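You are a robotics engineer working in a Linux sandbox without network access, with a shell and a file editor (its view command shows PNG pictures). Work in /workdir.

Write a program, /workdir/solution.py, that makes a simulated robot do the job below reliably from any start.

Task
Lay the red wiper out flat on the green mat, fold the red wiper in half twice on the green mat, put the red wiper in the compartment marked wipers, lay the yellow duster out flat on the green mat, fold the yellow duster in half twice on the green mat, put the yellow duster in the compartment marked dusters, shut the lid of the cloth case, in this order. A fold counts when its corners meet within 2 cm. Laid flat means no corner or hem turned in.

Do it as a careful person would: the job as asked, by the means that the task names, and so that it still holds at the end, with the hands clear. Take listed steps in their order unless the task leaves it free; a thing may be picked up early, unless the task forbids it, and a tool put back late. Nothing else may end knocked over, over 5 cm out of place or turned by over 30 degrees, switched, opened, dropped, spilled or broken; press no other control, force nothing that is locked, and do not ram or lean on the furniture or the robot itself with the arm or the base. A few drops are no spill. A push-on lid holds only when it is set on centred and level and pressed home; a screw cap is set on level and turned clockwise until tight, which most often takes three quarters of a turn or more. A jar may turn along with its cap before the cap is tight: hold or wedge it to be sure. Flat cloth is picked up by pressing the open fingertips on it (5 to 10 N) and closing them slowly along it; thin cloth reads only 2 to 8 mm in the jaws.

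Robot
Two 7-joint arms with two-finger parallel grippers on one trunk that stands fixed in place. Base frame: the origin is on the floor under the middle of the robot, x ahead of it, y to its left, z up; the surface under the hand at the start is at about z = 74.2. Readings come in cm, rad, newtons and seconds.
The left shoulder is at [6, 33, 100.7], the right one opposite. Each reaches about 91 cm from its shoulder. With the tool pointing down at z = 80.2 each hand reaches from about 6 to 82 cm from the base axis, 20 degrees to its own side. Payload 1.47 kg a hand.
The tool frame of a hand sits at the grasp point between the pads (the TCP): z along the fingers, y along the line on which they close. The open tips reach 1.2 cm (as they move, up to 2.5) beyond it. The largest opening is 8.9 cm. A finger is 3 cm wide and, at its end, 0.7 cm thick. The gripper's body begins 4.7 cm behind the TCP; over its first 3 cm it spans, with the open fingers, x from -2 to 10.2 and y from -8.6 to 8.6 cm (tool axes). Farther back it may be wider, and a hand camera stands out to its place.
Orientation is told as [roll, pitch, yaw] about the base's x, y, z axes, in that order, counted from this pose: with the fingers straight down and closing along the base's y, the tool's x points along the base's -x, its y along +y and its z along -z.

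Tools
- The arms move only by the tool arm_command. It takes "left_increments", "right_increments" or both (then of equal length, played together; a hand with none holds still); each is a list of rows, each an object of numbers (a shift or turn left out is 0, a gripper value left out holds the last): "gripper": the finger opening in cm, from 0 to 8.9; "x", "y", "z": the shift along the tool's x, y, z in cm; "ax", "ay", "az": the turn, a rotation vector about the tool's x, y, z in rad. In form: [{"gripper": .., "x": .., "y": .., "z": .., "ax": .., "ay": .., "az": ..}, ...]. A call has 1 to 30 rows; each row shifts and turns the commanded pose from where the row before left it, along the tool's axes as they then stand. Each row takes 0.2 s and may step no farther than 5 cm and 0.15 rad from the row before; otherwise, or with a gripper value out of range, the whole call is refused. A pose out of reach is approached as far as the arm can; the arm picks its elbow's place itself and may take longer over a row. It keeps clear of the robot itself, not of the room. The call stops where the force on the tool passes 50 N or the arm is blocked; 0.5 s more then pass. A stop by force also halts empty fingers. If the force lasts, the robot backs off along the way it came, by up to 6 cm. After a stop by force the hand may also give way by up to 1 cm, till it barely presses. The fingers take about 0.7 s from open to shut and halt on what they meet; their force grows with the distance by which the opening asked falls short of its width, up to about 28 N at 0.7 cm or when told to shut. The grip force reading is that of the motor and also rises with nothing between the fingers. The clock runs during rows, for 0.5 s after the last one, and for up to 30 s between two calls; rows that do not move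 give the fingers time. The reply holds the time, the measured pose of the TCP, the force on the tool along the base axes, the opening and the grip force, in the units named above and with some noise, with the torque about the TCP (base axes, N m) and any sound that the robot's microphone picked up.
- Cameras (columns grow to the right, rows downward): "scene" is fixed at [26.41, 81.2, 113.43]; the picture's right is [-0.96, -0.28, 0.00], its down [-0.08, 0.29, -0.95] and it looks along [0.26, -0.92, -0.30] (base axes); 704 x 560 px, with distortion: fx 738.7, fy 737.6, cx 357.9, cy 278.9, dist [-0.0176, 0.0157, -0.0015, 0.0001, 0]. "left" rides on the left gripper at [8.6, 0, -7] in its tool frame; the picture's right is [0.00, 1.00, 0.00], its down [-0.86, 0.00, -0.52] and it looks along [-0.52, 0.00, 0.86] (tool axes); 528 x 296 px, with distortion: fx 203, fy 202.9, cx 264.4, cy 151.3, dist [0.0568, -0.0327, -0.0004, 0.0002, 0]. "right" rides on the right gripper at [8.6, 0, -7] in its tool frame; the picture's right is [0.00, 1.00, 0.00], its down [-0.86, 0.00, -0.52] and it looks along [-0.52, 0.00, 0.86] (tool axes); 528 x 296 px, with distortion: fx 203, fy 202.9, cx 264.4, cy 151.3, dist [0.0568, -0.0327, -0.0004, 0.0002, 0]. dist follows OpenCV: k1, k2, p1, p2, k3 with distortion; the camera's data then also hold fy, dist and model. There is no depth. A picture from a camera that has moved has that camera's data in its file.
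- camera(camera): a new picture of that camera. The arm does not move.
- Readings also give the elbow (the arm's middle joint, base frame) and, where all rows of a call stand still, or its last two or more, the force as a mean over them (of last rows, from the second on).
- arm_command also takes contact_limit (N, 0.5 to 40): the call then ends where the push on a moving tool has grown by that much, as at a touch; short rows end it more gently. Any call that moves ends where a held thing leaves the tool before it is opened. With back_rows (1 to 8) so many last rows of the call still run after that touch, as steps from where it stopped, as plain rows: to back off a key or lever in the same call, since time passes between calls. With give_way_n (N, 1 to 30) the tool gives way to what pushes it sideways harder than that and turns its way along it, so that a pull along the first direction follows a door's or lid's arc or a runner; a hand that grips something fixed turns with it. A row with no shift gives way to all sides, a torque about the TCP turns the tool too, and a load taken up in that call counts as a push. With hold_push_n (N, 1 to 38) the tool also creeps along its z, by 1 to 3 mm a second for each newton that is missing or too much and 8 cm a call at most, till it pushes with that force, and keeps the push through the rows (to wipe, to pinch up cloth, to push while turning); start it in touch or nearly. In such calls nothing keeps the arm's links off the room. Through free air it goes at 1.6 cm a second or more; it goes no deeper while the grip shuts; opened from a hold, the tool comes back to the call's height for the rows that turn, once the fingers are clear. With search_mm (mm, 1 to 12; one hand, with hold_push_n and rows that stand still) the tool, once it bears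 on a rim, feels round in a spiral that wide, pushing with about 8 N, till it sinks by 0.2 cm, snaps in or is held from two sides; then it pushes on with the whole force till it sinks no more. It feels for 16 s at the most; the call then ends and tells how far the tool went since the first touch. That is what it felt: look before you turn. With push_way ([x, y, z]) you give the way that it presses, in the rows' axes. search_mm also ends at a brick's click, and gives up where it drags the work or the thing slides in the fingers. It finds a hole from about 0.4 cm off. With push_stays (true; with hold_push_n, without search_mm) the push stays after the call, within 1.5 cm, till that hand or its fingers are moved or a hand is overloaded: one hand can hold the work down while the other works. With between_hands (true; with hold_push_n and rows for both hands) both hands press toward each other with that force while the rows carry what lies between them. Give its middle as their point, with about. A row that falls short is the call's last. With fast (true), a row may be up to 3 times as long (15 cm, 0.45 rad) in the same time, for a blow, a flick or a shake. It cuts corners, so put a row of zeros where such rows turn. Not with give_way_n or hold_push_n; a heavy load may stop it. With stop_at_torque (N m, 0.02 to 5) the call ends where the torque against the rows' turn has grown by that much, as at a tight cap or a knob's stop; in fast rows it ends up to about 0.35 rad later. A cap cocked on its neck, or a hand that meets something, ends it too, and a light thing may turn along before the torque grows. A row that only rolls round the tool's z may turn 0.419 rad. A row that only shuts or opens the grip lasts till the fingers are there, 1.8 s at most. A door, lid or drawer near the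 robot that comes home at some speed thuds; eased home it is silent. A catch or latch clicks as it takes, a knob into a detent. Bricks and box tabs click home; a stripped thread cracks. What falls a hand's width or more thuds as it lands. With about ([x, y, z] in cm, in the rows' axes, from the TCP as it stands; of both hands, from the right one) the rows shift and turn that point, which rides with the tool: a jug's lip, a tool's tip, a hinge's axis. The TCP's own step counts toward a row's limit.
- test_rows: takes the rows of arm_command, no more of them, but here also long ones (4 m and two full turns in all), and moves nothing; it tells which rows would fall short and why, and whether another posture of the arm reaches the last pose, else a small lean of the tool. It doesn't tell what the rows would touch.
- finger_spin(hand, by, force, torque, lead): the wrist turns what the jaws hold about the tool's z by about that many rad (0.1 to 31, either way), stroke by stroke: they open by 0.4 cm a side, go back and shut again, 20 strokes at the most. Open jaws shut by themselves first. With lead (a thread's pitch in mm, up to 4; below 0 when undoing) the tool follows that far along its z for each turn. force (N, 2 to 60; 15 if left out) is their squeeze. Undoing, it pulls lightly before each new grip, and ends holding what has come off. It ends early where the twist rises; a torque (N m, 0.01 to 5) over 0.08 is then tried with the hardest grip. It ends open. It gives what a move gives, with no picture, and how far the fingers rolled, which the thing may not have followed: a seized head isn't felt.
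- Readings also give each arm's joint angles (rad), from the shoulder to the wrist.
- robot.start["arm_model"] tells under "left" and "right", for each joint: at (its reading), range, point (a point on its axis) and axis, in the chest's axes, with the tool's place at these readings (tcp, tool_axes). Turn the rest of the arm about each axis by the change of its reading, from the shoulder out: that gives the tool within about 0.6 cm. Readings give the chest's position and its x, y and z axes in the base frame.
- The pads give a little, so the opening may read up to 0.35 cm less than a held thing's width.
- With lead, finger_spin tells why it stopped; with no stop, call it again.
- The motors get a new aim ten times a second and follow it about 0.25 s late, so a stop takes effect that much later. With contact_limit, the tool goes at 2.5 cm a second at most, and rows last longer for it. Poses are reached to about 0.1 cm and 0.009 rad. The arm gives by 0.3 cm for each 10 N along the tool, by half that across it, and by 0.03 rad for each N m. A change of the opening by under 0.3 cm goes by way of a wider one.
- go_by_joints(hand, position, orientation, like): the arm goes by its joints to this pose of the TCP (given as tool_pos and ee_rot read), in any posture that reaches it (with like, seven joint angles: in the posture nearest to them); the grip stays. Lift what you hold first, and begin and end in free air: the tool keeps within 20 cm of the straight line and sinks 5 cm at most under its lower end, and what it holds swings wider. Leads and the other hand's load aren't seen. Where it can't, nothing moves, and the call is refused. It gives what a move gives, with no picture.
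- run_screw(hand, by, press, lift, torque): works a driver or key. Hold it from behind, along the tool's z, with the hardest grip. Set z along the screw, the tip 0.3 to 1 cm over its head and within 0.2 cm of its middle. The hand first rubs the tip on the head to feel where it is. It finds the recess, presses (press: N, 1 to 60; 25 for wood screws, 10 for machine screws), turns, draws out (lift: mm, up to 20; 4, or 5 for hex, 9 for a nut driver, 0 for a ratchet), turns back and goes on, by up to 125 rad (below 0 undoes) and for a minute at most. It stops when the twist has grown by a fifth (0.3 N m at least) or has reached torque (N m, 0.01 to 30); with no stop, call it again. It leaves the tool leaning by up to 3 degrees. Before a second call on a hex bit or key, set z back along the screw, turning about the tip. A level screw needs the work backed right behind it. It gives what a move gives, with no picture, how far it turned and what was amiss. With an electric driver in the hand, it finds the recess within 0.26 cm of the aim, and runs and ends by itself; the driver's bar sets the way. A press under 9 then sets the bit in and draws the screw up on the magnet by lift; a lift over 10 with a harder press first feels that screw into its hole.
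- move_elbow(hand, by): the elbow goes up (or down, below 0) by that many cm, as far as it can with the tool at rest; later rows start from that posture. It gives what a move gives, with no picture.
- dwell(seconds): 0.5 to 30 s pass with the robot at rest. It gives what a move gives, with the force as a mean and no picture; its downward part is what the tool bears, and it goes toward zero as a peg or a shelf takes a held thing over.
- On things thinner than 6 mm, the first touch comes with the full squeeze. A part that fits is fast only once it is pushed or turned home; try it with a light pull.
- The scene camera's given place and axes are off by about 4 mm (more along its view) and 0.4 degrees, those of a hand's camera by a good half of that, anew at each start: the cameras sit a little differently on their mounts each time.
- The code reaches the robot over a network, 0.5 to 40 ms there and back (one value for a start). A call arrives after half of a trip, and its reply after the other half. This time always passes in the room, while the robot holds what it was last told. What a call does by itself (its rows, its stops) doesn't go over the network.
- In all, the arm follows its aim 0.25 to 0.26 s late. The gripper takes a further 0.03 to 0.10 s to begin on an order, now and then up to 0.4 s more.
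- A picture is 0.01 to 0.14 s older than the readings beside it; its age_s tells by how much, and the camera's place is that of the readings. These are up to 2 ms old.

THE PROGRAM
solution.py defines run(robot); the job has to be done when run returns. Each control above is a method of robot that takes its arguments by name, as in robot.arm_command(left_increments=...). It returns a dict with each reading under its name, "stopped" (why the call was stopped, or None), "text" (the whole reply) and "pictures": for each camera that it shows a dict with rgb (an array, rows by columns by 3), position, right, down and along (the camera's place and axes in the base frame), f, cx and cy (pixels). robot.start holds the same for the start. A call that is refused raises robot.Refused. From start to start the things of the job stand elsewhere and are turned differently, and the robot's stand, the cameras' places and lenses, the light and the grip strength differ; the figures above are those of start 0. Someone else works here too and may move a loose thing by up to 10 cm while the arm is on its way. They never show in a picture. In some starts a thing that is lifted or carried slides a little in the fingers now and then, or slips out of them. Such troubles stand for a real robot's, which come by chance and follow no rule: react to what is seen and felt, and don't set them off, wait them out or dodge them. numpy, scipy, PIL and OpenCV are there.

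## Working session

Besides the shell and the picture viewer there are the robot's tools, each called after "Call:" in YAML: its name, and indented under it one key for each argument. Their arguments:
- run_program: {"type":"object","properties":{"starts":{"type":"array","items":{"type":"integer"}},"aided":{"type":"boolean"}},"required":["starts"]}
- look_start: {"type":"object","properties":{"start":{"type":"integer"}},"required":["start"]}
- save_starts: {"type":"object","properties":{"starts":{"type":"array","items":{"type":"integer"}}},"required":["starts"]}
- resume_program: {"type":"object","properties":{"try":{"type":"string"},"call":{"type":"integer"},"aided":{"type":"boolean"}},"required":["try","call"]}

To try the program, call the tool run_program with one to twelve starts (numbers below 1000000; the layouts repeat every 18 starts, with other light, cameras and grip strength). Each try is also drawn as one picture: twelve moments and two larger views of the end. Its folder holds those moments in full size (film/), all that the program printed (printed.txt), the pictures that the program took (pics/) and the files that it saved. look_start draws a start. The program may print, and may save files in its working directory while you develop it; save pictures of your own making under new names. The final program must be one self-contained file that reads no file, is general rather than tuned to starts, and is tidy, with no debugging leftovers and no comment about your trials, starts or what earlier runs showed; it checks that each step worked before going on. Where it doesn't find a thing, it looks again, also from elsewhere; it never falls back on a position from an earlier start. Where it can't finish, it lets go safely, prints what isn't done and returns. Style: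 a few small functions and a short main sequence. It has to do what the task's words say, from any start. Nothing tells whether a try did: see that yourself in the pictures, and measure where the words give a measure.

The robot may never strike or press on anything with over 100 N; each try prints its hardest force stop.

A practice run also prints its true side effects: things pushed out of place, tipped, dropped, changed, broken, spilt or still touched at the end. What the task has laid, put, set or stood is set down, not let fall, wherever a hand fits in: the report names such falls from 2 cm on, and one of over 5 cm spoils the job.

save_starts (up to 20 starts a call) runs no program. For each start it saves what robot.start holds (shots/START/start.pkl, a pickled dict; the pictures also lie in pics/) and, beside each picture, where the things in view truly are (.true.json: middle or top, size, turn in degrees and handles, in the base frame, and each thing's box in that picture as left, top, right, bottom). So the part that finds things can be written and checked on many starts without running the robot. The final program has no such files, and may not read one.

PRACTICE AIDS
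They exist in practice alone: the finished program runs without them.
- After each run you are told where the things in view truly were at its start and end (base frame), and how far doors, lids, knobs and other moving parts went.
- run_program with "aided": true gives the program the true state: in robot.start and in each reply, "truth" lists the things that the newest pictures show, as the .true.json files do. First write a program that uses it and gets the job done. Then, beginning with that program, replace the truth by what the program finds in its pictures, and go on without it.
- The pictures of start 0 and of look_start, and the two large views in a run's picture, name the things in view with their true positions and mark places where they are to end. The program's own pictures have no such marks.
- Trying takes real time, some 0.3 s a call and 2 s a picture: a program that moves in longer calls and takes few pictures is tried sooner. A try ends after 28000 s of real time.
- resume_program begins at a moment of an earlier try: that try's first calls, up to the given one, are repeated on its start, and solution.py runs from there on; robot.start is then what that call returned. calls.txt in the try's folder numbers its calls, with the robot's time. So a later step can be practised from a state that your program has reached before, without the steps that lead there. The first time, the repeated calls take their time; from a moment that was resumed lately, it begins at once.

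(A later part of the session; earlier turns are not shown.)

```bash
cd /workdir; cat src/a_core.py
```

```text
"""Lays out, folds and stows the red wiper and the yellow duster, and shuts the cloth case.

The case is parked beside the mat while a cloth is worked on, fetched for loading, and put back at the end.
Each fold is made by pinching the cloth's midline at both ends, letting the halves hang and laying them down.
Lengths are in cm, angles in rad, forces in N.
"""
import time
from collections import namedtuple
from contextlib import suppress
from itertools import product

import cv2
import numpy as np
from scipy.ndimage import gaussian_filter, gaussian_filter1d, minimum_filter1d
from scipy.optimize import least_squares, minimize
from scipy.spatial.distance import cdist
from scipy.spatial.transform import Rotation

HANDS = ("left", "right")
SHOULDER = {"left": np.array([6.0, 33.0, 100.7]), "right": np.array([6.0, -33.0, 100.7])}
REST = {"left": np.array([48.0, 50.0]), "right": np.array([48.0, -52.0])}
LEAST_TURN = {"left": -0.2, "right": 0.3}   # where each wrist's full circle begins, from the arm's own direction
TOOL_DOWN = np.diag([-1.0, 1.0, -1.0])
TABLE = 74.2          # height of the work surface
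TIP = 2.5             # the shut fingertips reach this far beyond the TCP
LOW = TABLE + 14      # TCP height that clears cloth
CLEAR = TABLE + 34    # TCP height that clears the open lid
CELL = 0.2            # size of a cell of the table maps
ORIGIN = np.array([10.0, -95.0])
MAP_SHAPE = (500, 880)
LOOKOUTS = np.array([[64.0, -5], [64, -35], [55, 30], [45, -55], [40, -10], [50, 55]])

Corner = namedtuple("Corner", "point inward angle")
Grasp = namedtuple("Grasp", "pose side")   # side: the sign of the tool's y toward the finger that moves, 0 for both


class Trouble(Exception):
    """A step has failed and can be tried again."""


# ---------------------------------------------------------------- geometry

def unit(v):
    return np.asarray(v, float) / max(np.linalg.norm(v), 1e-9)


def cross(a, b):
    return a[..., 0] * b[..., 1] - a[..., 1] * b[..., 0]


def way(angle):
    return np.array([np.cos(angle), np.sin(angle)])


def leftward(v):
    return np.array([-v[1], v[0]])


def bearing(v):
    return float(np.arctan2(v[1], v[0]))


def wrapped(angle):
    return (angle + np.pi) % (2 * np.pi) - np.pi


def level(points, z):
    """Points of the table's plan, put at a height."""
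    return np.concatenate([points, np.full((*points.shape[:-1], 1), z)], -1)


def pose(xy, z, heading, lean=(0.0, 0.0)):
    """A hand's pose: the TCP, the way its camera faces, and the way (and angle) its fingers lean."""
    return np.array([xy[0], xy[1], z, heading, lean[0], lean[1]], float)


def shifted(p, xy=(0.0, 0.0), z=0.0):
    return p + pose(xy, z, 0)


def axes(p):
    return (Rotation.from_rotvec([p[5], -p[4], 0]) * Rotation.from_euler("z", p[3])).as_matrix() @ TOOL_DOWN


def pose_of(place, frame, rough_heading):
    """The pose with these tool axes, its heading counted so that it lies near a rough one."""
    lean = unit(frame[:2, 2]) * np.arccos(np.clip(-frame[2, 2], -1, 1))
    upright = Rotation.from_rotvec([-lean[1], lean[0], 0]).as_matrix() @ frame
    return pose(place, place[2], rough_heading + wrapped(bearing(-upright[:2, 0]) - rough_heading), lean)


def tips(opening):
    """How far the fingertips reach beyond the TCP."""
    return 5.5 * np.cos(np.arcsin(opening / 11 - 0.149)) - 3.0


def outward(hand, xy):
    return unit(np.asarray(xy)[:2] - SHOULDER[hand][:2])


def twist(hand, p):
    """How far the wrist is turned from the middle of its range."""
    return p[3] - bearing(outward(hand, p)) - LEAST_TURN[hand] - np.pi


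def aim(hand, xy, z, heading, lean=(0.0, 0.0)):
    """A pose with its heading counted so that it lies within the wrist's range."""
    p = pose(xy, z, heading, lean)
    p[3] += wrapped(twist(hand, p)) - twist(hand, p)
    return p


def stretch(hand, p):
    """Distance from the shoulder to the wrist; the arm spans 64.8 cm."""
    along, to_shoulder = axes(p)[:, 2], SHOULDER[hand] - p[:3]
    wrist = p[:3] - 24.7 * along + 7.6 * unit(to_shoulder - along * (to_shoulder @ along))
    return np.linalg.norm(wrist - SHOULDER[hand])


def within_reach(hand, p):
    """The pose, turned no farther than the wrist allows and leaning as little as the arm's length demands."""
    p = p.copy()
    p[3] += np.clip(twist(hand, p), -3.0, 3.0) - twist(hand, p)
    for _ in range(40):
        if stretch(hand, p) > (63.6 if p[2] < LOW else 62.5):
            p[4:] += 0.025 * outward(hand, p)
    return p


def farthest(y, span):
    """The greatest x at which the hands can work upright on the table, a span apart on both sides of a y."""
    return SHOULDER["left"][0] + np.sqrt(70.8 ** 2 - (SHOULDER["left"][1] + abs(y) - span / 2) ** 2)


def cheapest(options):
    """The (cost, choice) with the least cost."""
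    return min(options, key=lambda option: option[0], default=(np.inf, None))


# ---------------------------------------------------------------- seeing

def to_cells(xy):
    return (np.asarray(xy) - ORIGIN) / CELL


def from_cells(cells):
    return np.asarray(cells) * CELL + ORIGIN


def opened(mask, size):
    return cv2.morphologyEx(mask.astype(np.uint8), cv2.MORPH_OPEN, np.ones((size, size)))


def grown(mask, size):
    return cv2.dilate(mask.astype(np.uint8), np.ones((size, size))) > 0


def remounted(camera, error):
    """A camera's data after a small turn about its own axes and a shift along them."""
    names = ("right", "down", "along")
    frame = np.array([camera[name] for name in names])
    turned = Rotation.from_rotvec(error[:3]).as_matrix().T @ frame
    return {**camera, **dict(zip(names, turned)), "position": camera["position"] + error[3:] @ frame}


def on_plane(camera, pixels, z):
    """The points of the level plane at height z that show at these pixels."""
    lens = np.array([[camera["f"], 0, camera["cx"]], [0, camera["fy"], camera["cy"]], [0, 0, 1]])
    rays = cv2.undistortPoints(np.float64(pixels)[:, None], lens, np.float64(camera["dist"]))[:, 0]
    rays = rays @ [camera["right"], camera["down"]] + camera["along"]
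    return camera["position"][:2] + rays[:, :2] * (z - camera["position"][2]) / np.minimum(rays[:, 2:], -0.05)


class View:
    """One picture of a hand's camera, sorted into colours, with the camera's geometry."""

    def __init__(self, picture):
        self.camera = dict(picture)
        self.rgb = rgb = cv2.GaussianBlur(np.asarray(picture["rgb"], np.float32), (3, 3), 0.6) + 4
        warm, cool = np.log(rgb[..., 0] / rgb[..., 1]), np.log(rgb[..., 2] / rgb[..., 1])
        pale = (np.hypot(warm, cool) < 0.22) & (rgb.min(-1) > 110)
        if pale.sum() > 2000:
            warm, cool = warm - np.median(warm[pale]), cool - np.median(cool[pale])
        self.colour = {"red": (warm > 0.27) & (cool > -0.45) & (warm > -1.2 * cool),
                       "yellow": (cool < -0.6) & (warm > -0.25) & (warm < 0.5),
                       "green": (warm < -0.25) & (cool > -0.5) & (cool < -0.03),
                       "blue": (cool - warm > 0.18) & (cool > 0) & (warm < 0) & (rgb[..., 0] < 105),
                       "pale": (np.hypot(warm, cool) < 0.15) & (rgb.min(-1) > 80)}
        _, parts = cv2.connectedComponents(opened((rgb.max(-1) < 95) & (np.hypot(warm, cool) < 0.17), 5))
        self.clear = ~grown(np.isin(parts, parts[-3][parts[-3] > 0]), 9)   # not hidden by the fingers

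    def pixels(self, points):
        """Where points show in the picture, and whether the lens takes them in at all."""
        c = self.camera
        d = np.asarray(points, np.float32) - np.float32(c["position"])
        depth = np.maximum(d @ np.float32(c["along"]), 0.01)
        x, y = d @ np.float32(c["right"]) / depth, d @ np.float32(c["down"]) / depth
        k1, k2, p1, p2, k3 = map(float, c["dist"])
        r2 = np.minimum(x * x + y * y, 2.4)
        bend = 1 + r2 * (k1 + r2 * (k2 + r2 * k3))
        u = c["f"] * (x * bend + 2 * p1 * x * y + p2 * (r2 + 2 * x * x)) + c["cx"]
        v = c["fy"] * (y * bend + p1 * (r2 + 2 * y * y) + 2 * p2 * x * y) + c["cy"]
        return np.stack([u, v], -1).astype(np.float32), r2 < 2.4

    def sample(self, image, points):
        """An image of this camera, read off at a grid of points in the room."""
        uv, seen = self.pixels(points)
        uv[~seen] = -9
        return cv2.remap(np.float32(image), uv, None, cv2.INTER_LINEAR)

    def from_above(self, image, z=TABLE):
        """An image of this camera, laid on the level plane at height z as a table map."""
        return self.sample(image, level(from_cells(np.moveaxis(np.indices(MAP_SHAPE), 0, -1)), z))


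# ---------------------------------------------------------------- moving

def row_between(a, b, grip=None):
    frame = axes(a)
    step = [*(frame.T @ (b[:3] - a[:3])), *Rotation.from_matrix(frame.T @ axes(b)).as_rotvec()]
    row = dict(zip(("x", "y", "z", "ax", "ay", "az"), map(float, step)))
    return row if grip is None else {**row, "gripper": float(grip)}


def resting(hand):
    return aim(hand, REST[hand], CLEAR + 2, np.pi)


def route(here, goal, height):
    """The poses by which a hand gets to a goal, keeping above a height on its way across."""
    floor = max(height, goal[2]) if np.linalg.norm(goal[:2] - here[:2]) > 3 else goal[2]
    return [shifted(here, z=max(floor - here[2], 0)), shifted(goal, z=floor - goal[2]), goal]


class Rig:
    """The two arms, moved through poses given in the base frame."""

    def __init__(self, robot):
        self.robot = robot
        self.state = robot.start
        self.mounts = {h: np.zeros(6) for h in HANDS}   # how each camera sits, against its given place

    def where(self, hand):
        place = np.array(self.state[hand + "_tool_pos"], float)
        frame = Rotation.from_euler("xyz", self.state[hand + "_ee_rot"]).as_matrix() @ TOOL_DOWN
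        roll = self.state[hand + "_joint angles"][6] * (1 if hand == "left" else -1)
        return pose_of(place, frame, bearing(outward(hand, place)) + np.pi + roll)

    def opening(self, hand):
        return self.state[hand + "_gripper_width"]

    def holds(self, hand):
        return 0.1 < self.opening(hand) < 1.6

    def command(self, rows, **options):
        """Runs rows; tells whether they ran to their end, which only an expected touch may prevent."""
        self.state = self.robot.arm_command(**{h + "_increments": r for h, r in rows.items()}, **options)
        if self.state["stopped"] and "contact_limit" not in options:
            raise Trouble(f"a move was stopped ({self.state['stopped']})")
        return not self.state["stopped"]

    def move(self, paths, speed=23.0, grip=None, **options):
        """Moves the hands together through their lists of poses; tells whether they got to the end."""
        knots = {h: np.vstack([self.where(h)] + [within_reach(h, p) for p in path]) for h, path in paths.items()}
        legs = np.abs(np.diff(np.stack(list(knots.values())), axis=1))
        beats = np.maximum(np.linalg.norm(legs[..., :3], axis=-1) / (0.2 * speed),
                           (legs[..., 3] + np.linalg.norm(legs[..., 4:], axis=-1)) / 0.145).max(0)
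        clock = np.concatenate([[0], np.cumsum(np.maximum(np.ceil(beats - 0.01), 1))])
        for first in range(0, int(clock[-1]), 30):
            ticks = np.arange(first, min(first + 30, clock[-1]) + 1)
            tracks = {h: np.stack([np.interp(ticks, clock, k) for k in knot.T], 1) for h, knot in knots.items()}
            if not self.command({h: [row_between(a, b, grip) for a, b in zip(t, t[1:])] for h, t in tracks.items()}, **options):
                return False
            for hand, track in tracks.items():
                miss = self.where(hand) - track[-1]
                if np.linalg.norm(miss[:3]) > 1.5 or abs(miss[3]) > 0.3:
                    raise Trouble(f"the {hand} arm fell short")
        return True

    def rise(self, hands, by, speed=23.0, **options):
        return self.move({h: [shifted(self.where(h), z=by)] for h in hands}, speed, **options)

    def grip(self, hands, opening):
        self.command({h: [{"gripper": opening}] for h in hands})

    def travel(self, goals, height=LOW, grip=None):
        """Moves hands to their goals, keeping above a height. A hand that has no goal and holds nothing goes to rest."""
        idle = {h: resting(h) for h in HANDS if not self.holds(h)}
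        self.move({h: route(self.where(h), goal, height) for h, goal in {**idle, **goals}.items()}, grip=grip)

    def look(self, hand):
        time.sleep(0.3)
        return View(remounted(self.robot.camera(camera=hand)["pictures"][hand], self.mounts[hand]))

    def look_down(self, xy, distance, height=LOW, heading=np.pi):
        """Brings a hand's camera over a spot of the table and takes a picture."""
        eye = "left" if xy[1] > 16 else "right"
        for hand in HANDS:
            if abs(self.state[hand + "_joint angles"][0]) > 1.1 and not self.holds(hand):
                self.travel({})
                self.straighten(hand)
        self.travel({eye: aim(eye, xy + 5.7 * way(heading), TABLE + distance - 9.5, heading, -0.35 * way(heading))}, height)
        if self.opening(eye) < 8:
            self.grip([eye], 8.9)
        return self.look(eye)

    def straighten(self, hand):
        """Brings an arm to rest in the plain elbow-up posture, if its shoulder is wound up or its elbow overstretched."""
        joints = self.state[hand + "_joint angles"]
        if abs(joints[0]) > 0.8 or joints[3] < 0.6:
            with suppress(self.robot.Refused):
                self.state = self.robot.go_by_joints(hand=hand, position=resting(hand)[:3].tolist(), orientation=[0, 0, np.pi],
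                                                     like=[0, 0.3, 0, 1.5, 0, 1.3, -0.4])

    def retreat(self):
        """Sets down whatever the hands hold, lets go, parts the hands and takes them to rest."""
        holders = [h for h in HANDS if self.holds(h)]
        with suppress(Trouble):
            if holders:
                self.rise(holders, min(0, TABLE + 4.2 - min(self.where(h)[2] for h in holders)), contact_limit=14)
        with suppress(Trouble):
            self.command({h: [{"gripper": float(np.clip(self.opening(h), 2.5, 8.9))}] for h in HANDS})
        with suppress(Trouble):
            raised = {h: shifted(self.where(h), z=max(CLEAR - self.where(h)[2], 0)) for h in HANDS}
            gap = (raised["left"] - raised["right"])[:2]
            apart = unit(gap) * max(34 - np.linalg.norm(gap), 0) / 2
            self.move({h: [raised[h], shifted(raised[h], side * apart)] for h, side in zip(HANDS, (1, -1))})
        for sidestep, hand in product((0, 8), HANDS):
            with suppress(Trouble):
                here = self.where(hand)
                if np.linalg.norm(here - resting(hand)) > 2:
                    self.move({hand: route(shifted(here, sidestep * unit([55, 0] - here[:2])), resting(hand), CLEAR)})
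            self.straighten(hand)


def persist(rig, step, *arguments, tries=10):
    """Does a step, and begins it again when it fails."""
    for left in reversed(range(tries)):
        try:
            return step(rig, *arguments)
        except Trouble as trouble:
            if not left:
                raise
            print(f"{step.__name__}: {trouble}; trying again")
            rig.retreat()
```

```bash
cd /workdir; cat src/b_case.py; python3 dev/ev.py 030; cat dev/cy.py
```

```text
# ---------------------------------------------------------------- the mat and the case

MAT_HALF = 21.2
CASE_HALF = np.array([9.7, 19.2])   # half its depth (front to hinge) and half its length
CASE_HEIGHT = 4.5
HINGE = np.array([9.9, 4.7])        # from the middle of the foot: backward, up
LID = 20.9
LID_OPEN = np.radians(110)
FORK = 5.8                          # the opening with which the fingers straddle the lid


def find_mat(views):
    """The middle of the green mat, or None unless the pictures show all of its sides."""
    points = from_cells(np.argwhere(opened(sum(v.from_above(v.colour["green"]) for v in views) > 0.6, 7)))
    if len(points) * CELL ** 2 > 300:
        low, high = np.percentile(points, 0.1, axis=0), np.percentile(points, 99.9, axis=0)
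        if np.abs((high - low) / 2 - MAT_HALF).max() < 1.5:
            return (low + high) / 2


def mat_border(view, mat):
    """The picture's points where the mat meets the bare table."""
    green, near_table = opened(view.colour["green"], 3), grown(view.colour["pale"], 7) & view.clear
    steps = [np.argwhere((np.diff(green, axis=a) != 0) & np.delete(near_table, 0, a)) + 0.5 * np.eye(2)[a] for a in (0, 1)]
    pixels = np.vstack(steps)[:, ::-1]
    pixels = pixels[np.abs(pixels[:, 0] - view.camera["cx"]) < 0.9 * view.camera["f"]]
    return pixels[np.abs(np.abs(on_plane(view.camera, pixels, TABLE) - mat).max(1) - MAT_HALF) < 1.5]


def calibrate(rig, mat):
    """Finds how the right camera really sits, and the mat's exact place, from pictures taken with the hand turned three ways."""
    rig.mounts["right"] = np.zeros(6)
    views = [rig.look_down(mat + [0, side], 44, CLEAR, turn) for side, turn in
             ((min(-10, -16 - mat[1]), 1.9), (-2, np.pi), (min(8, 5 - mat[1]), 4.7))]
    borders = [(v.camera, mat_border(v, mat)) for v in views]
    if min(len(pixels) for _, pixels in borders) < 150:
        raise Trouble("too little of the mat is to be seen")

    def misfit(x):
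        points = np.vstack([on_plane(remounted(camera, x[:6]), pixels, TABLE) for camera, pixels in borders]) - x[6:8]
        off = np.abs(points @ np.column_stack([way(x[10]), leftward(way(x[10]))])) - x[8:10]
        return np.r_[off.max(1), 20 * x[:3], 0.3 * x[3:6]]

    fit = least_squares(misfit, np.r_[np.zeros(6), mat, MAT_HALF, MAT_HALF, 0], loss="soft_l1", f_scale=0.15).x
    rig.mounts["right"], mat[:] = fit[:6], fit[6:8]


def on_case(case, points):
    """Points (toward the hinge, along it, up) of a case (x, y, turn, angle of the lid), in the base frame."""
    points, back = np.asarray(points, float), way(case[2])
    return np.concatenate([case[:2] + points[..., :1] * back + points[..., 1:2] * leftward(back),
                           TABLE - 0.1 + points[..., 2:]], -1)


def in_case(case, points):
    """Points of the table's plan, as distances toward the case's hinge and along it."""
    return (points - case[:2]) @ np.column_stack([way(case[2]), leftward(way(case[2]))])


def on_lid(angle, out, side):
    return np.array([HINGE[0] - out * np.cos(angle), side, HINGE[1] + out * np.sin(angle)])


def case_faces(angle):
    """The outlines of the case's foot, walls and lid, in its own frame."""
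    ring = np.array([[-1, -1], [-1, 1], [1, 1], [1, -1]]) * CASE_HALF
    faces = [[[*p, 0] for p in ring]]
    faces += [[[*a, 0], [*b, 0], [*b, CASE_HEIGHT], [*a, CASE_HEIGHT]] for a, b in zip(ring, np.roll(ring, 1, 0))]
    faces += [[on_lid(angle, out, side * CASE_HALF[1]) for out, side in ((0, -1), (0, 1), (LID, 1), (LID, -1))]]
    faces = np.array(faces, float)
    share = np.linspace(0, 1, 6, endpoint=False)[:, None]
    return (faces[:, :, None] * (1 - share) + np.roll(faces, -1, 1)[:, :, None] * share).reshape(len(faces), -1, 3)


def case_evidence(view):
    """+1 where the picture shows the case or what lies in it, -1 where it shows something else."""
    blue = opened(view.colour["blue"], 3)
    outlines, _ = cv2.findContours(blue, cv2.RETR_EXTERNAL, cv2.CHAIN_APPROX_SIMPLE)
    solid = cv2.drawContours(np.zeros_like(blue), outlines, -1, 1, -1) > 0
    other = view.colour["pale"] | view.colour["green"]
    return (np.where(solid, 1, np.where(other, -1, 0)) * view.clear).astype(np.float32)


def case_shadow(view, case):
    """The share of each pixel that a case would cover."""
    drawn = np.zeros(view.clear.shape, np.uint8)
    for outline in view.pixels(on_case(case, case_faces(case[3])))[0]:
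        cv2.fillPoly(drawn, [np.int32(np.clip(outline, -2000, 2000) * 16)], 255, cv2.LINE_AA, 4)
    return drawn / np.float32(255)


def case_overlap(views, case):
    """The overlap, from 0 to 1, of a case standing there with the patch that the pictures show in its place."""
    both = either = 0
    for view in views:
        signs, drawn = case_evidence(view), case_shadow(view, case) > 0.5
        parts = cv2.connectedComponents(np.uint8(signs > 0))[1]
        patch = np.isin(parts, parts[drawn & (signs > 0)])
        both, either = both + (patch & drawn).sum(), either + (patch | drawn & (signs < 0)).sum()
    return both / max(either, 3000)


def rough_cases(views, evidence, angle):
    """For every way that the case may be turned, its best place in a coarse search of the whole table."""
    body = [[a, b, 2.0] for a in (-8, 0, 8) for b in (-17, -8, 0, 8, 17)]
    spots = np.array(body + [on_lid(angle, out, b) for out in (9, 18) for b in (-17, -8, 0, 8, 17)])
    maps = {z: sum(v.from_above(e, TABLE + z) for v, e in zip(views, evidence)) for z in set(spots[:, 2])}
    places = np.stack(np.meshgrid(np.arange(34, 86, 1.5), np.arange(-70, 30, 1.5)), -1)
    for turn in np.radians(np.arange(0, 360, 10)):
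        offsets = on_case(np.array([0, 0, turn]), spots)[:, :2]
        score = sum(maps[z][tuple(np.int32(to_cells(places + d)).transpose(2, 0, 1))] for d, z in zip(offsets, spots[:, 2]))
        yield np.array([*places.reshape(-1, 2)[gaussian_filter(score, 1.5).argmax()], turn, angle])


def fit_case(views, angle=LID_OPEN, overlap=0.93):
    """The case (x, y, turn, angle of the lid) with its lid near an angle, or None unless the pictures bear it out."""
    evidence = [case_evidence(v) for v in views]

    def misfit(case):
        return -sum(cv2.sumElems(case_shadow(view, case) * signs)[0] for view, signs in zip(views, evidence))

    def refined(case, size, lid=0.0):
        simplex = case + np.vstack([np.zeros(4), np.diag([size, size, size / 20, -lid])])
        return minimize(misfit, case, method="Nelder-Mead", options={"initial_simplex": simplex, "xatol": size / 25, "fatol": 5}).x

    case = refined(min((refined(c, 3.0) for c in sorted(rough_cases(views, evidence, angle), key=misfit)[:4]), key=misfit), 0.8)
    swung = refined(refined(case, 2.0, angle / 8), 0.8, angle / 30)
    case = swung if swung[3] < angle - 0.06 else case
    seen = np.any([v.sample(v.clear, on_case(case, case_faces(angle)[:1])) > 0.5 for v in views], 0).mean()
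    return case if case_overlap(views, case) > overlap and seen > 0.7 else None


def survey(rig):
    """Finds the mat and the case."""
    views = [View(rig.robot.start["pictures"][h]) for h in HANDS] + [rig.look_down(LOOKOUTS[0], 54, CLEAR)]
    for spot in LOOKOUTS[1:]:
        views.append(rig.look_down(spot, 54, CLEAR))
        mat, case = find_mat(views), fit_case(views)
        if mat is not None and case is not None:
            return mat, case
    raise Trouble("the mat or the case is not to be seen")


def find_case(rig, guess):
    """Looks for the open case where it is thought to be, then all over the table."""
    views = []
    for spot in [guess[:2] + [4, 0], *LOOKOUTS]:
        views.append(rig.look_down(spot, 50, CLEAR))
        case = fit_case(views)
        if case is not None and np.linalg.norm(case[:2] - spot) > 12:
            case = fit_case([rig.look_down(case[:2] + [4, 0], 50, CLEAR)])
        if case is not None:
            return case
    raise Trouble("the open case is not to be seen")


def carry_case(rig, case, goal, turning_spot):
    """Lifts the case a little by its divider, turns it over a free spot and sets it down at the goal."""
    first, last = (aim("right", c[:2] + 2.0 * way(c[2]), TABLE + 4.4, c[2]) for c in (case, goal))
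    rig.travel({"right": shifted(first, z=6)}, CLEAR, grip=2.8)
    if case_overlap([rig.look("right")], case) < 0.9 or not rig.move({"right": [first]}, contact_limit=8):
        raise Trouble("the case is no longer where it was seen")
    rig.grip(["right"], 0)
    rig.rise(["right"], 2.0, 5)
    if not rig.holds("right") or rig.state["right_ft_force"][2] > -4:
        raise Trouble("the case has not come up with the hand")
    stops = [pose(turning_spot, first[2], p[3]) for p in (first, last) if abs(last[3] - first[3]) > 0.4] + [last]
    rig.move({"right": [shifted(p, z=2.0) for p in stops]}, 12)
    rig.move({"right": [shifted(last, z=-0.6)]}, contact_limit=14)
    rig.grip(["right"], 2.0)
    rig.rise(["right"], 7)


def move_case(rig, mat, case, goal):
    """Carries the case till it is seen to stand wide open at the goal. The array `case` follows its place."""
    for _ in range(6):
        case[:] = find_case(rig, case)
        if case[3] < LID_OPEN - 0.17:
            swing_lid(rig, mat, case, LID_OPEN + 0.11)
        elif np.linalg.norm(case[:2] - goal[:2]) < 2 and abs(wrapped(case[2] - goal[2])) < 0.2:
            return
        else:
            carry_case(rig, case, goal, np.array([max(mat[0], 50), mat[1] - 35]))
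            case[:3] = goal
    raise Trouble("the case does not get to its place")


def lid_path(hand, case, last, side, slant, flip):
    """The poses by which the open fingers straddle the lid's front edge (side 0) or a side edge, and lead it to a last angle."""
    path = []
    for angle in np.linspace(case[3], last, 22):
        out, under = np.array([-np.cos(angle), 0, np.sin(angle)]), np.array([-np.sin(angle), 0, -np.cos(angle)])
        spot = on_lid(angle, LID - 3 * abs(side), side * CASE_HALF[1])
        finger = unit([0.7 * slant - 0.3, -side, -1] if side else [np.interp(angle, [0.3, 1.57], [0.9, 0]), slant, -1])
        jaw = flip * unit(np.cross(out if side else [0, 1, 0], finger))
        spot -= np.interp(angle, [1.1, 1.57], [FORK / 2, 0]) * jaw * np.sign(jaw @ under)
        spot += (np.interp(angle, [0, 1.2], [1.4, 2.5]) - tips(FORK)) * finger
        place, frame = on_case(case, spot), Rotation.from_euler("z", case[2]).apply([np.cross(jaw, finger), jaw, finger]).T
        path.append(pose_of(place, frame, bearing(outward(hand, place)) + LEAST_TURN[hand] + np.pi))
    back, away = -6 * axes(path[0])[:, 2], 3.0 * (side * leftward(way(case[2])) if side else -way(case[2]))
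    leaving = [shifted(path[-1], away, -1.5), shifted(path[-1], 1.3 * away, 4)] if last < 1 else []
    return [shifted(path[0], back[:2], back[2]), *path, *leaving]


def awkwardness(hand, mat, path):
    """How near a path takes the arm to its limits and to the other arm, and the hand to the table or the wall behind it."""
    hull = np.array([p[:3] + np.array([[11, 0, -7], [0, 7.5, -6], [0, -7.5, -6], [0, 0, -30]]) @ axes(p).T for p in path])
    spans, turn = [stretch(hand, p) for p in path], max(abs(twist(hand, p)) for p in path)
    crowding = 36 - np.linalg.norm(hull - SHOULDER[hand] * [1, -1, 1], axis=-1).min()
    excess = [max(spans) - 61, 30 - min(spans), 10 * (turn - 2.4), crowding, TABLE + 2.5 - hull[..., 2].min(), hull[..., 0].max() - mat[0] - 31]
    return np.maximum(excess, 0).sum() + 0.3 * turn


def swing_lid(rig, mat, case, last):
    """Leads the lid to an angle between the open fingers."""
    plans = [(hand, lid_path(hand, case, last, side, slant, flip), 0.5 * abs(side) + abs(slant))
             for hand, side, slant, flip in product(HANDS, (0, 1, -1), (0, 0.5, -0.5, 1, -1), (1, -1))]
    hand, path = cheapest([(cost + awkwardness(hand, mat, path), (hand, path)) for hand, path, cost in plans])[1]
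    rig.travel({hand: path[0]}, CLEAR, grip=FORK)
    if not (rig.move({hand: path[1:2]}, contact_limit=8) and rig.move({hand: path[2:]}, contact_limit=14)) or last > 1:
        back = -6 * axes(rig.where(hand))[:, 2]
        rig.move({hand: [shifted(rig.where(hand), back[:2], back[2])]}, 8)


def shut_lid(rig, mat, case):
    swing_lid(rig, mat, case, 0.1)
    if not is_shut(rig, case):
        case[:] = find_case(rig, case)
        raise Trouble("the lid is not shut")


def is_shut(rig, case):
    """Whether the case is seen with its lid down and no cloth showing."""
    view = rig.look_down(case[:2] + [4, 0], 50, CLEAR)
    found = fit_case([view], angle=0.0, overlap=0.78)
    return found is not None and max(view.sample(view.colour[c], on_case(found, case_faces(0.0))).mean() for c in ("red", "yellow")) < 0.05
0 #152 t352 Z sk0.68 [14.3 14.8 30.1 30.4] |2 L0.9:0.31 J0.2/0.31 [15.6 15.5 15.0 14.8] T0.18/0.62 [15.0 15.5 14.8 14.1]
0 #360 t810 P sk-0.25 [15.0 14.9 30.5 30.4] |2 L1.1:0.34 G0.35:9.1 G0.33:17.7 J0.2/0.3 [15.7 15.6 15.2 15.2] |S [15.4 15.4 15.1 15.0] T0.26/0.42 [15.4 15.1 14.6 15.5]
1 #272 t612 P sk-1.01 [14.8 14.8 29.9 29.7] |2 L0.95:0.21 G0.21:28.5 G0.21:27.7 J0.22/0.21 [16.7 14.6 14.9 16.1] FAILED the packet's corners do not meet
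2 #279 t632 Y sk-1.75 [14.7 14.6 29.8 29.5] |2 L1.2:0.3 J0.2/0.3 [14.8 15.1 14.8 15.0] T0.37/0.21 [14.7 16.3 15.2 14.1]
3 #143 t325 H sk-1.32 [14.8 14.9 30.2 29.9] |2 L1.38:0.28 J0.21/0.3 [15.0 15.2 15.0 15.3] T0.37/0.41 [14.2 14.9 14.7 15.9]
3 #287 t628 Z sk0.83 [14.5 14.9 30.1 29.6] |2 L0.85:0.27 J0.26/0.27 [16.7 14.8 14.3 13.7] FAILED the packet's corners do not meet
4 #153 t343 Z sk-0.50 [14.6 14.4 29.6 29.3] |2 L0.75:0.35 J0.21/0.35 [15.2 15.3 15.4 14.8] T0.41/0.41 [14.9 14.8 15.0 14.4]
7 #101 t225 P sk0.51 [15.0 14.8 30.4 30.3] |2 L1.2:0.46 G0.35:1.7 G0.33:1.4 J0.2/0.25 [13.7 14.8 14.8 13.7]
7 #232 t508 Y sk1.62 [14.7 14.9 30.8 29.8] |2 L1.3:0.35 J0.2/0.22 [15.2 15.6 14.4 15.4] T0.38/0.24 [14.5 15.5 14.6 15.4]
8 #115 t254 Y sk0.23 [14.8 14.6 29.9 29.8] |2 L0.95:1.13 J0.21/1.13 [17.6 14.7 16.4 14.6] FAILED the packet's corners do not meet
9 #336 t763 H sk-1.82 [14.9 14.7 30.6 30.0] |2 L1.45:1.04 J0.22/1.07 [15.5 14.5 14.4 8.6] FAILED the packet's corners do not meet
10 #129 t289 Z sk0.71 [14.7 14.4 30.6 29.6] |2 L0.6:0.8 J0.2/0.24 [15.0 14.7 14.7 14.5] T0.27/0.47 [15.2 15.0 14.8 14.8]
13 #185 t404 P sk-1.82 [15.1 14.9 30.1 29.6] |2 L0.87:0.53 G0.24:12.1 G0.26:4.3 J0.19/0.26 [15.4 14.8 14.9 16.7] FAILED the packet's corners do not meet
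14 #246 t560 Y sk0.66 [14.7 14.8 30.2 29.6] |2 L1.13:0.33 J0.22/0.33 [15.0 15.2 14.9 14.7] T0.37/0.37 [15.3 15.2 14.7 15.0]
14 #376 t836 H sk1.59 [14.8 14.3 30.3 29.8] |2 L0.95:0.33 J0.2/0.26 [14.9 14.8 14.6 14.8] T0.31/0.33 [14.8 14.7 14.7 14.5]
15 #94 t210 H sk-0.31 [14.9 14.9 30.1 30.5] |2 L1.15:0.37 J0.19/0.28 [15.2 14.8 14.7 11.8] FAILED the packet's corners do not meet
15 #260 t561 Z sk-0.12 [14.9 15.1 30.2 30.2] |2 L0.7:0.41 J0.19/0.37 [14.9 15.2 14.4 14.7] T0.39/0.6 [14.6 14.7 14.6 15.6]
15 #400 t862 P sk-0.75 [14.9 14.7 30.4 30.6] |2 L0.9:0.2 G0.26:2.2 G0.26:1.9 J0.19/0.19 [17.3 15.1 14.4 16.0] FAILED the packet's corners do not meet
# cy.py RUN what [filter...] : pictures per fold cycle. what: P (packet top views), C (close-ups of the tips), or snap letters
import sys,glob; A=sys.argv[1:]
exec(open('/workdir/dev/cl.py').read().split("if __name__")[0])
def cycles(run):
    S=[]
    for d in sorted(glob.glob(f'/workdir/runs/{run}_*'),key=lambda d:int(d.split('start')[1])):
        cur=None; st=d.split('start')[1]; prev=''; var=''; n=0; close=None; mount=np.zeros(6)
        for l in open(d+'/log.txt'):
            m=re.match(r'#(\d+) ',l)
            if m: n=m.group(1)
            m=re.match(r'#(\d+) pic (\S+)',l)
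            if m:
                pic=f'{d}/{m.group(2)}'
                if cur and prev.startswith('SNAP'): cur['snap'].setdefault(prev.split()[1],[]).append(pic)
                if cur and close is not None: cur['C'].append((pic,)+close); close=None
                if cur and 'fs' in cur and not cur['snap'] and not cur['P']: cur['H'].append(pic)
            if l.startswith('VARIANT'): var=''.join(v for k,v in re.findall(r"'(\w+)': '?([\w.]+)",l) if k=='name').replace('after','A').replace('with','W')
            if l.startswith('>> fold_first'): cur=dict(v=var,st=st,n=n,id=f'{st}#{n}',snap={},P=[],C=[],H=[],strip=None); S.append(cur)
            elif l.startswith(('>> lay_flat','FAILED','PRINT the')): cur=None
            elif cur is None: pass
            elif l.startswith('>> fold_second'): cur['fs']=1
            elif l.startswith('CLOSE'): close=(eval(re.search(r'\[.*\]',l).group(0)),float(l.split()[-1]))
            elif l.startswith('== find_cloth'):
                e=(pic,eval(re.search(r'mid=(\[.*?\])',l).group(1)),' '.join(f'{x:.1f}' for x in eval(re.search(r'size=(\[.*\])',l).group(1))))
                if 'fs' in cur: cur['P'].append(e)
                else: cur['strip']=e
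            prev=l
    return S
if __name__=='__main__':
    S=[s for s in cycles(A[0]) if len(A)<3 or any(f==s['id'] or f==s['st'] or (not f[0].isdigit() and s['v'].startswith(f)) for f in A[2:])]; T=[]; w=A[1]
    if w[0]=='P':
        for s in S: T+=[top(p,c,TABLE+.6,9.5,14,f"{s['id']} {s['v']} {z}",1.6) for i,(p,c,z) in enumerate(s['P']) if str(i) in w or w=='P']
        grid(T,6,'/workdir/dev/m.png')
    elif w[0]=='C':
        for s in S: T+=[top(p,c,z,4,30,f"{s['id']} {s['v']} {i}",2.0) for i,(p,c,z) in enumerate(s['C']) if str(i) in w or w=='C']
        grid(T,6,'/workdir/dev/m.png')
    else:
        for s in S:
            for k in w:
                p=(s['H'][-1:] if k=='H' else s['snap'].get(k,[]))[:1]
                im=np.uint8(load(p[0])['rgb'])[130:296,134:394].copy() if p else np.zeros((166,260,3),np.uint8)
                im=cv2.resize(im,None,fx=1.25,fy=1.25); cv2.putText(im,f"{s['id']} {s['v']} {k}",(5,15),0,.5,(255,255,255)); T.append(im)
        grid(T,len(w)*max(1,5//len(w)),'/workdir/dev/m.png')
```

```bash
cd /workdir; python3 dev/cy.py 030 Hopd '0#152' '4#153' '10#129' '15#260' '3#287'; cp dev/m.png dev/m1.png; python3 dev/cy.py 030 Hopd '2#279' '14#246' '7#232' '8#115' '9#336' '1#272'; cp dev/m.png dev/m2.png
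```

```text
Traceback (most recent call last):
  File "/workdir/dev/cy.py", line 43, in <module>
    grid(T,len(w)*max(1,5//len(w)),'/workdir/dev/m.png')
    ~~~~^^^^^^^^^^^^^^^^^^^^^^^^^^^^^^^^^^^^^^^^^^^^^^^^
  File "<string>", line 8, in grid
ValueError: max() iterable argument is empty
Traceback (most recent call last):
  File "/workdir/dev/cy.py", line 43, in <module>
    grid(T,len(w)*max(1,5//len(w)),'/workdir/dev/m.png')
    ~~~~^^^^^^^^^^^^^^^^^^^^^^^^^^^^^^^^^^^^^^^^^^^^^^^^
  File "<string>", line 8, in grid
ValueError: max() iterable argument is empty
```

View /workdir/dev/m1.png

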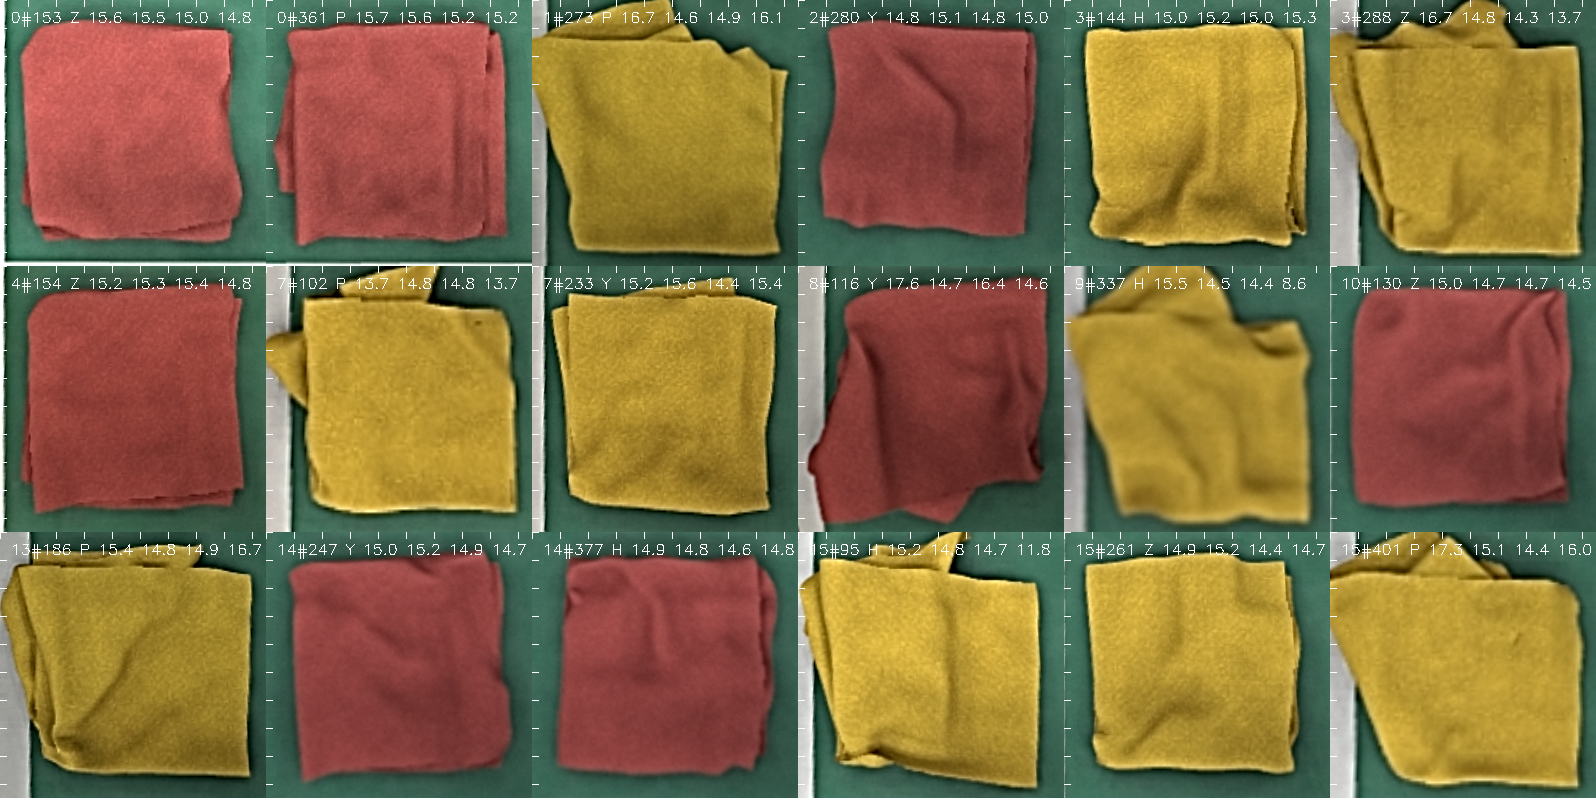

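View /workdir/dev/m2.png

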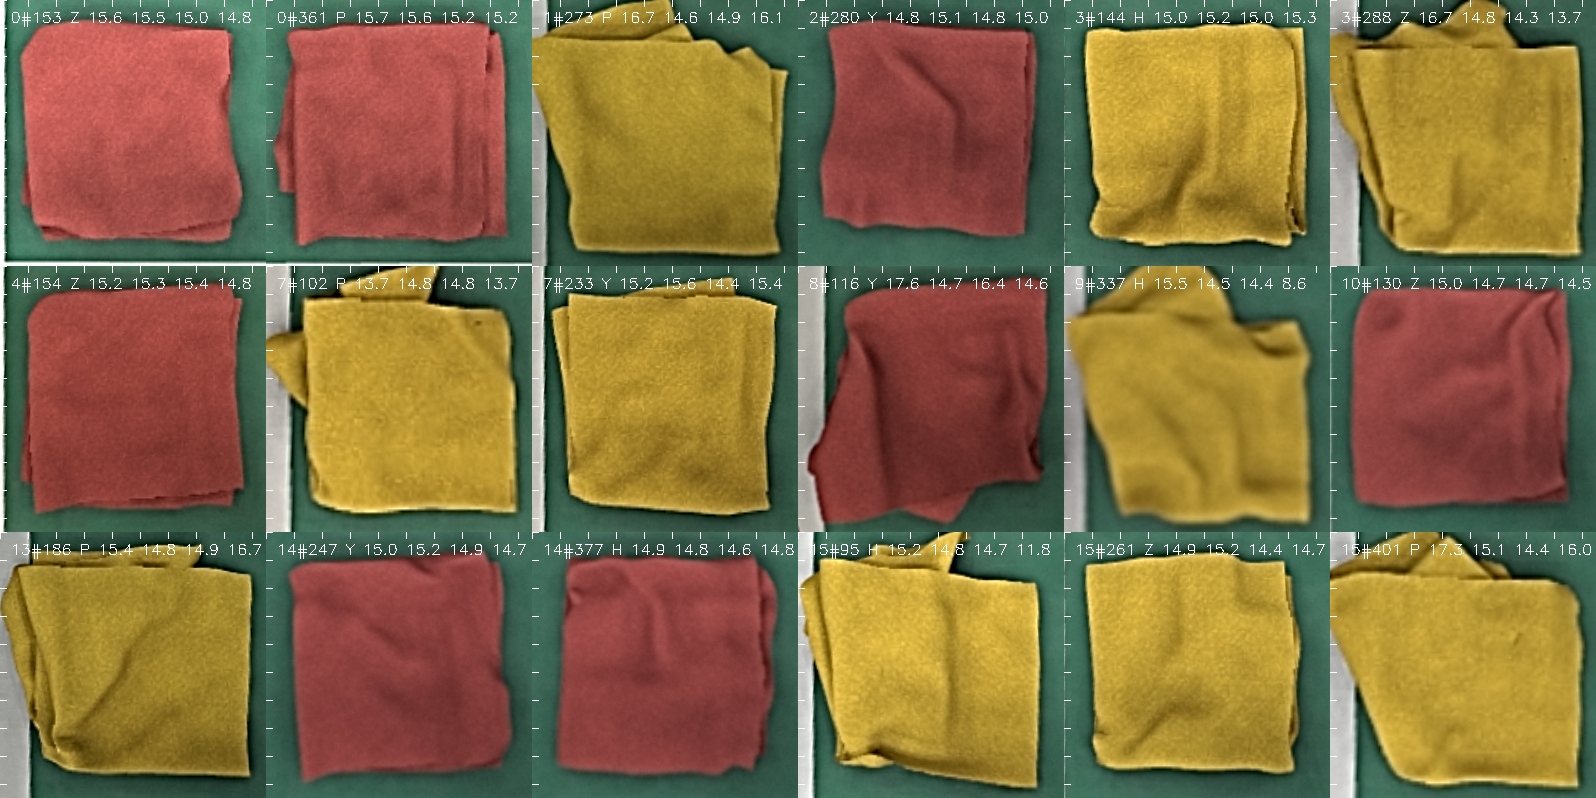

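```bash
cd /workdir; python3 dev/cy.py 030 Hopd '0#153' '4#154' '10#130' '15#261' '3#288'; cp dev/m.png dev/m1.png; python3 dev/cy.py 030 Hopd '2#280' '14#247' '7#233' '8#116' '9#337' '1#273'; cp dev/m.png dev/m2.png
```

```text
(no output)
```

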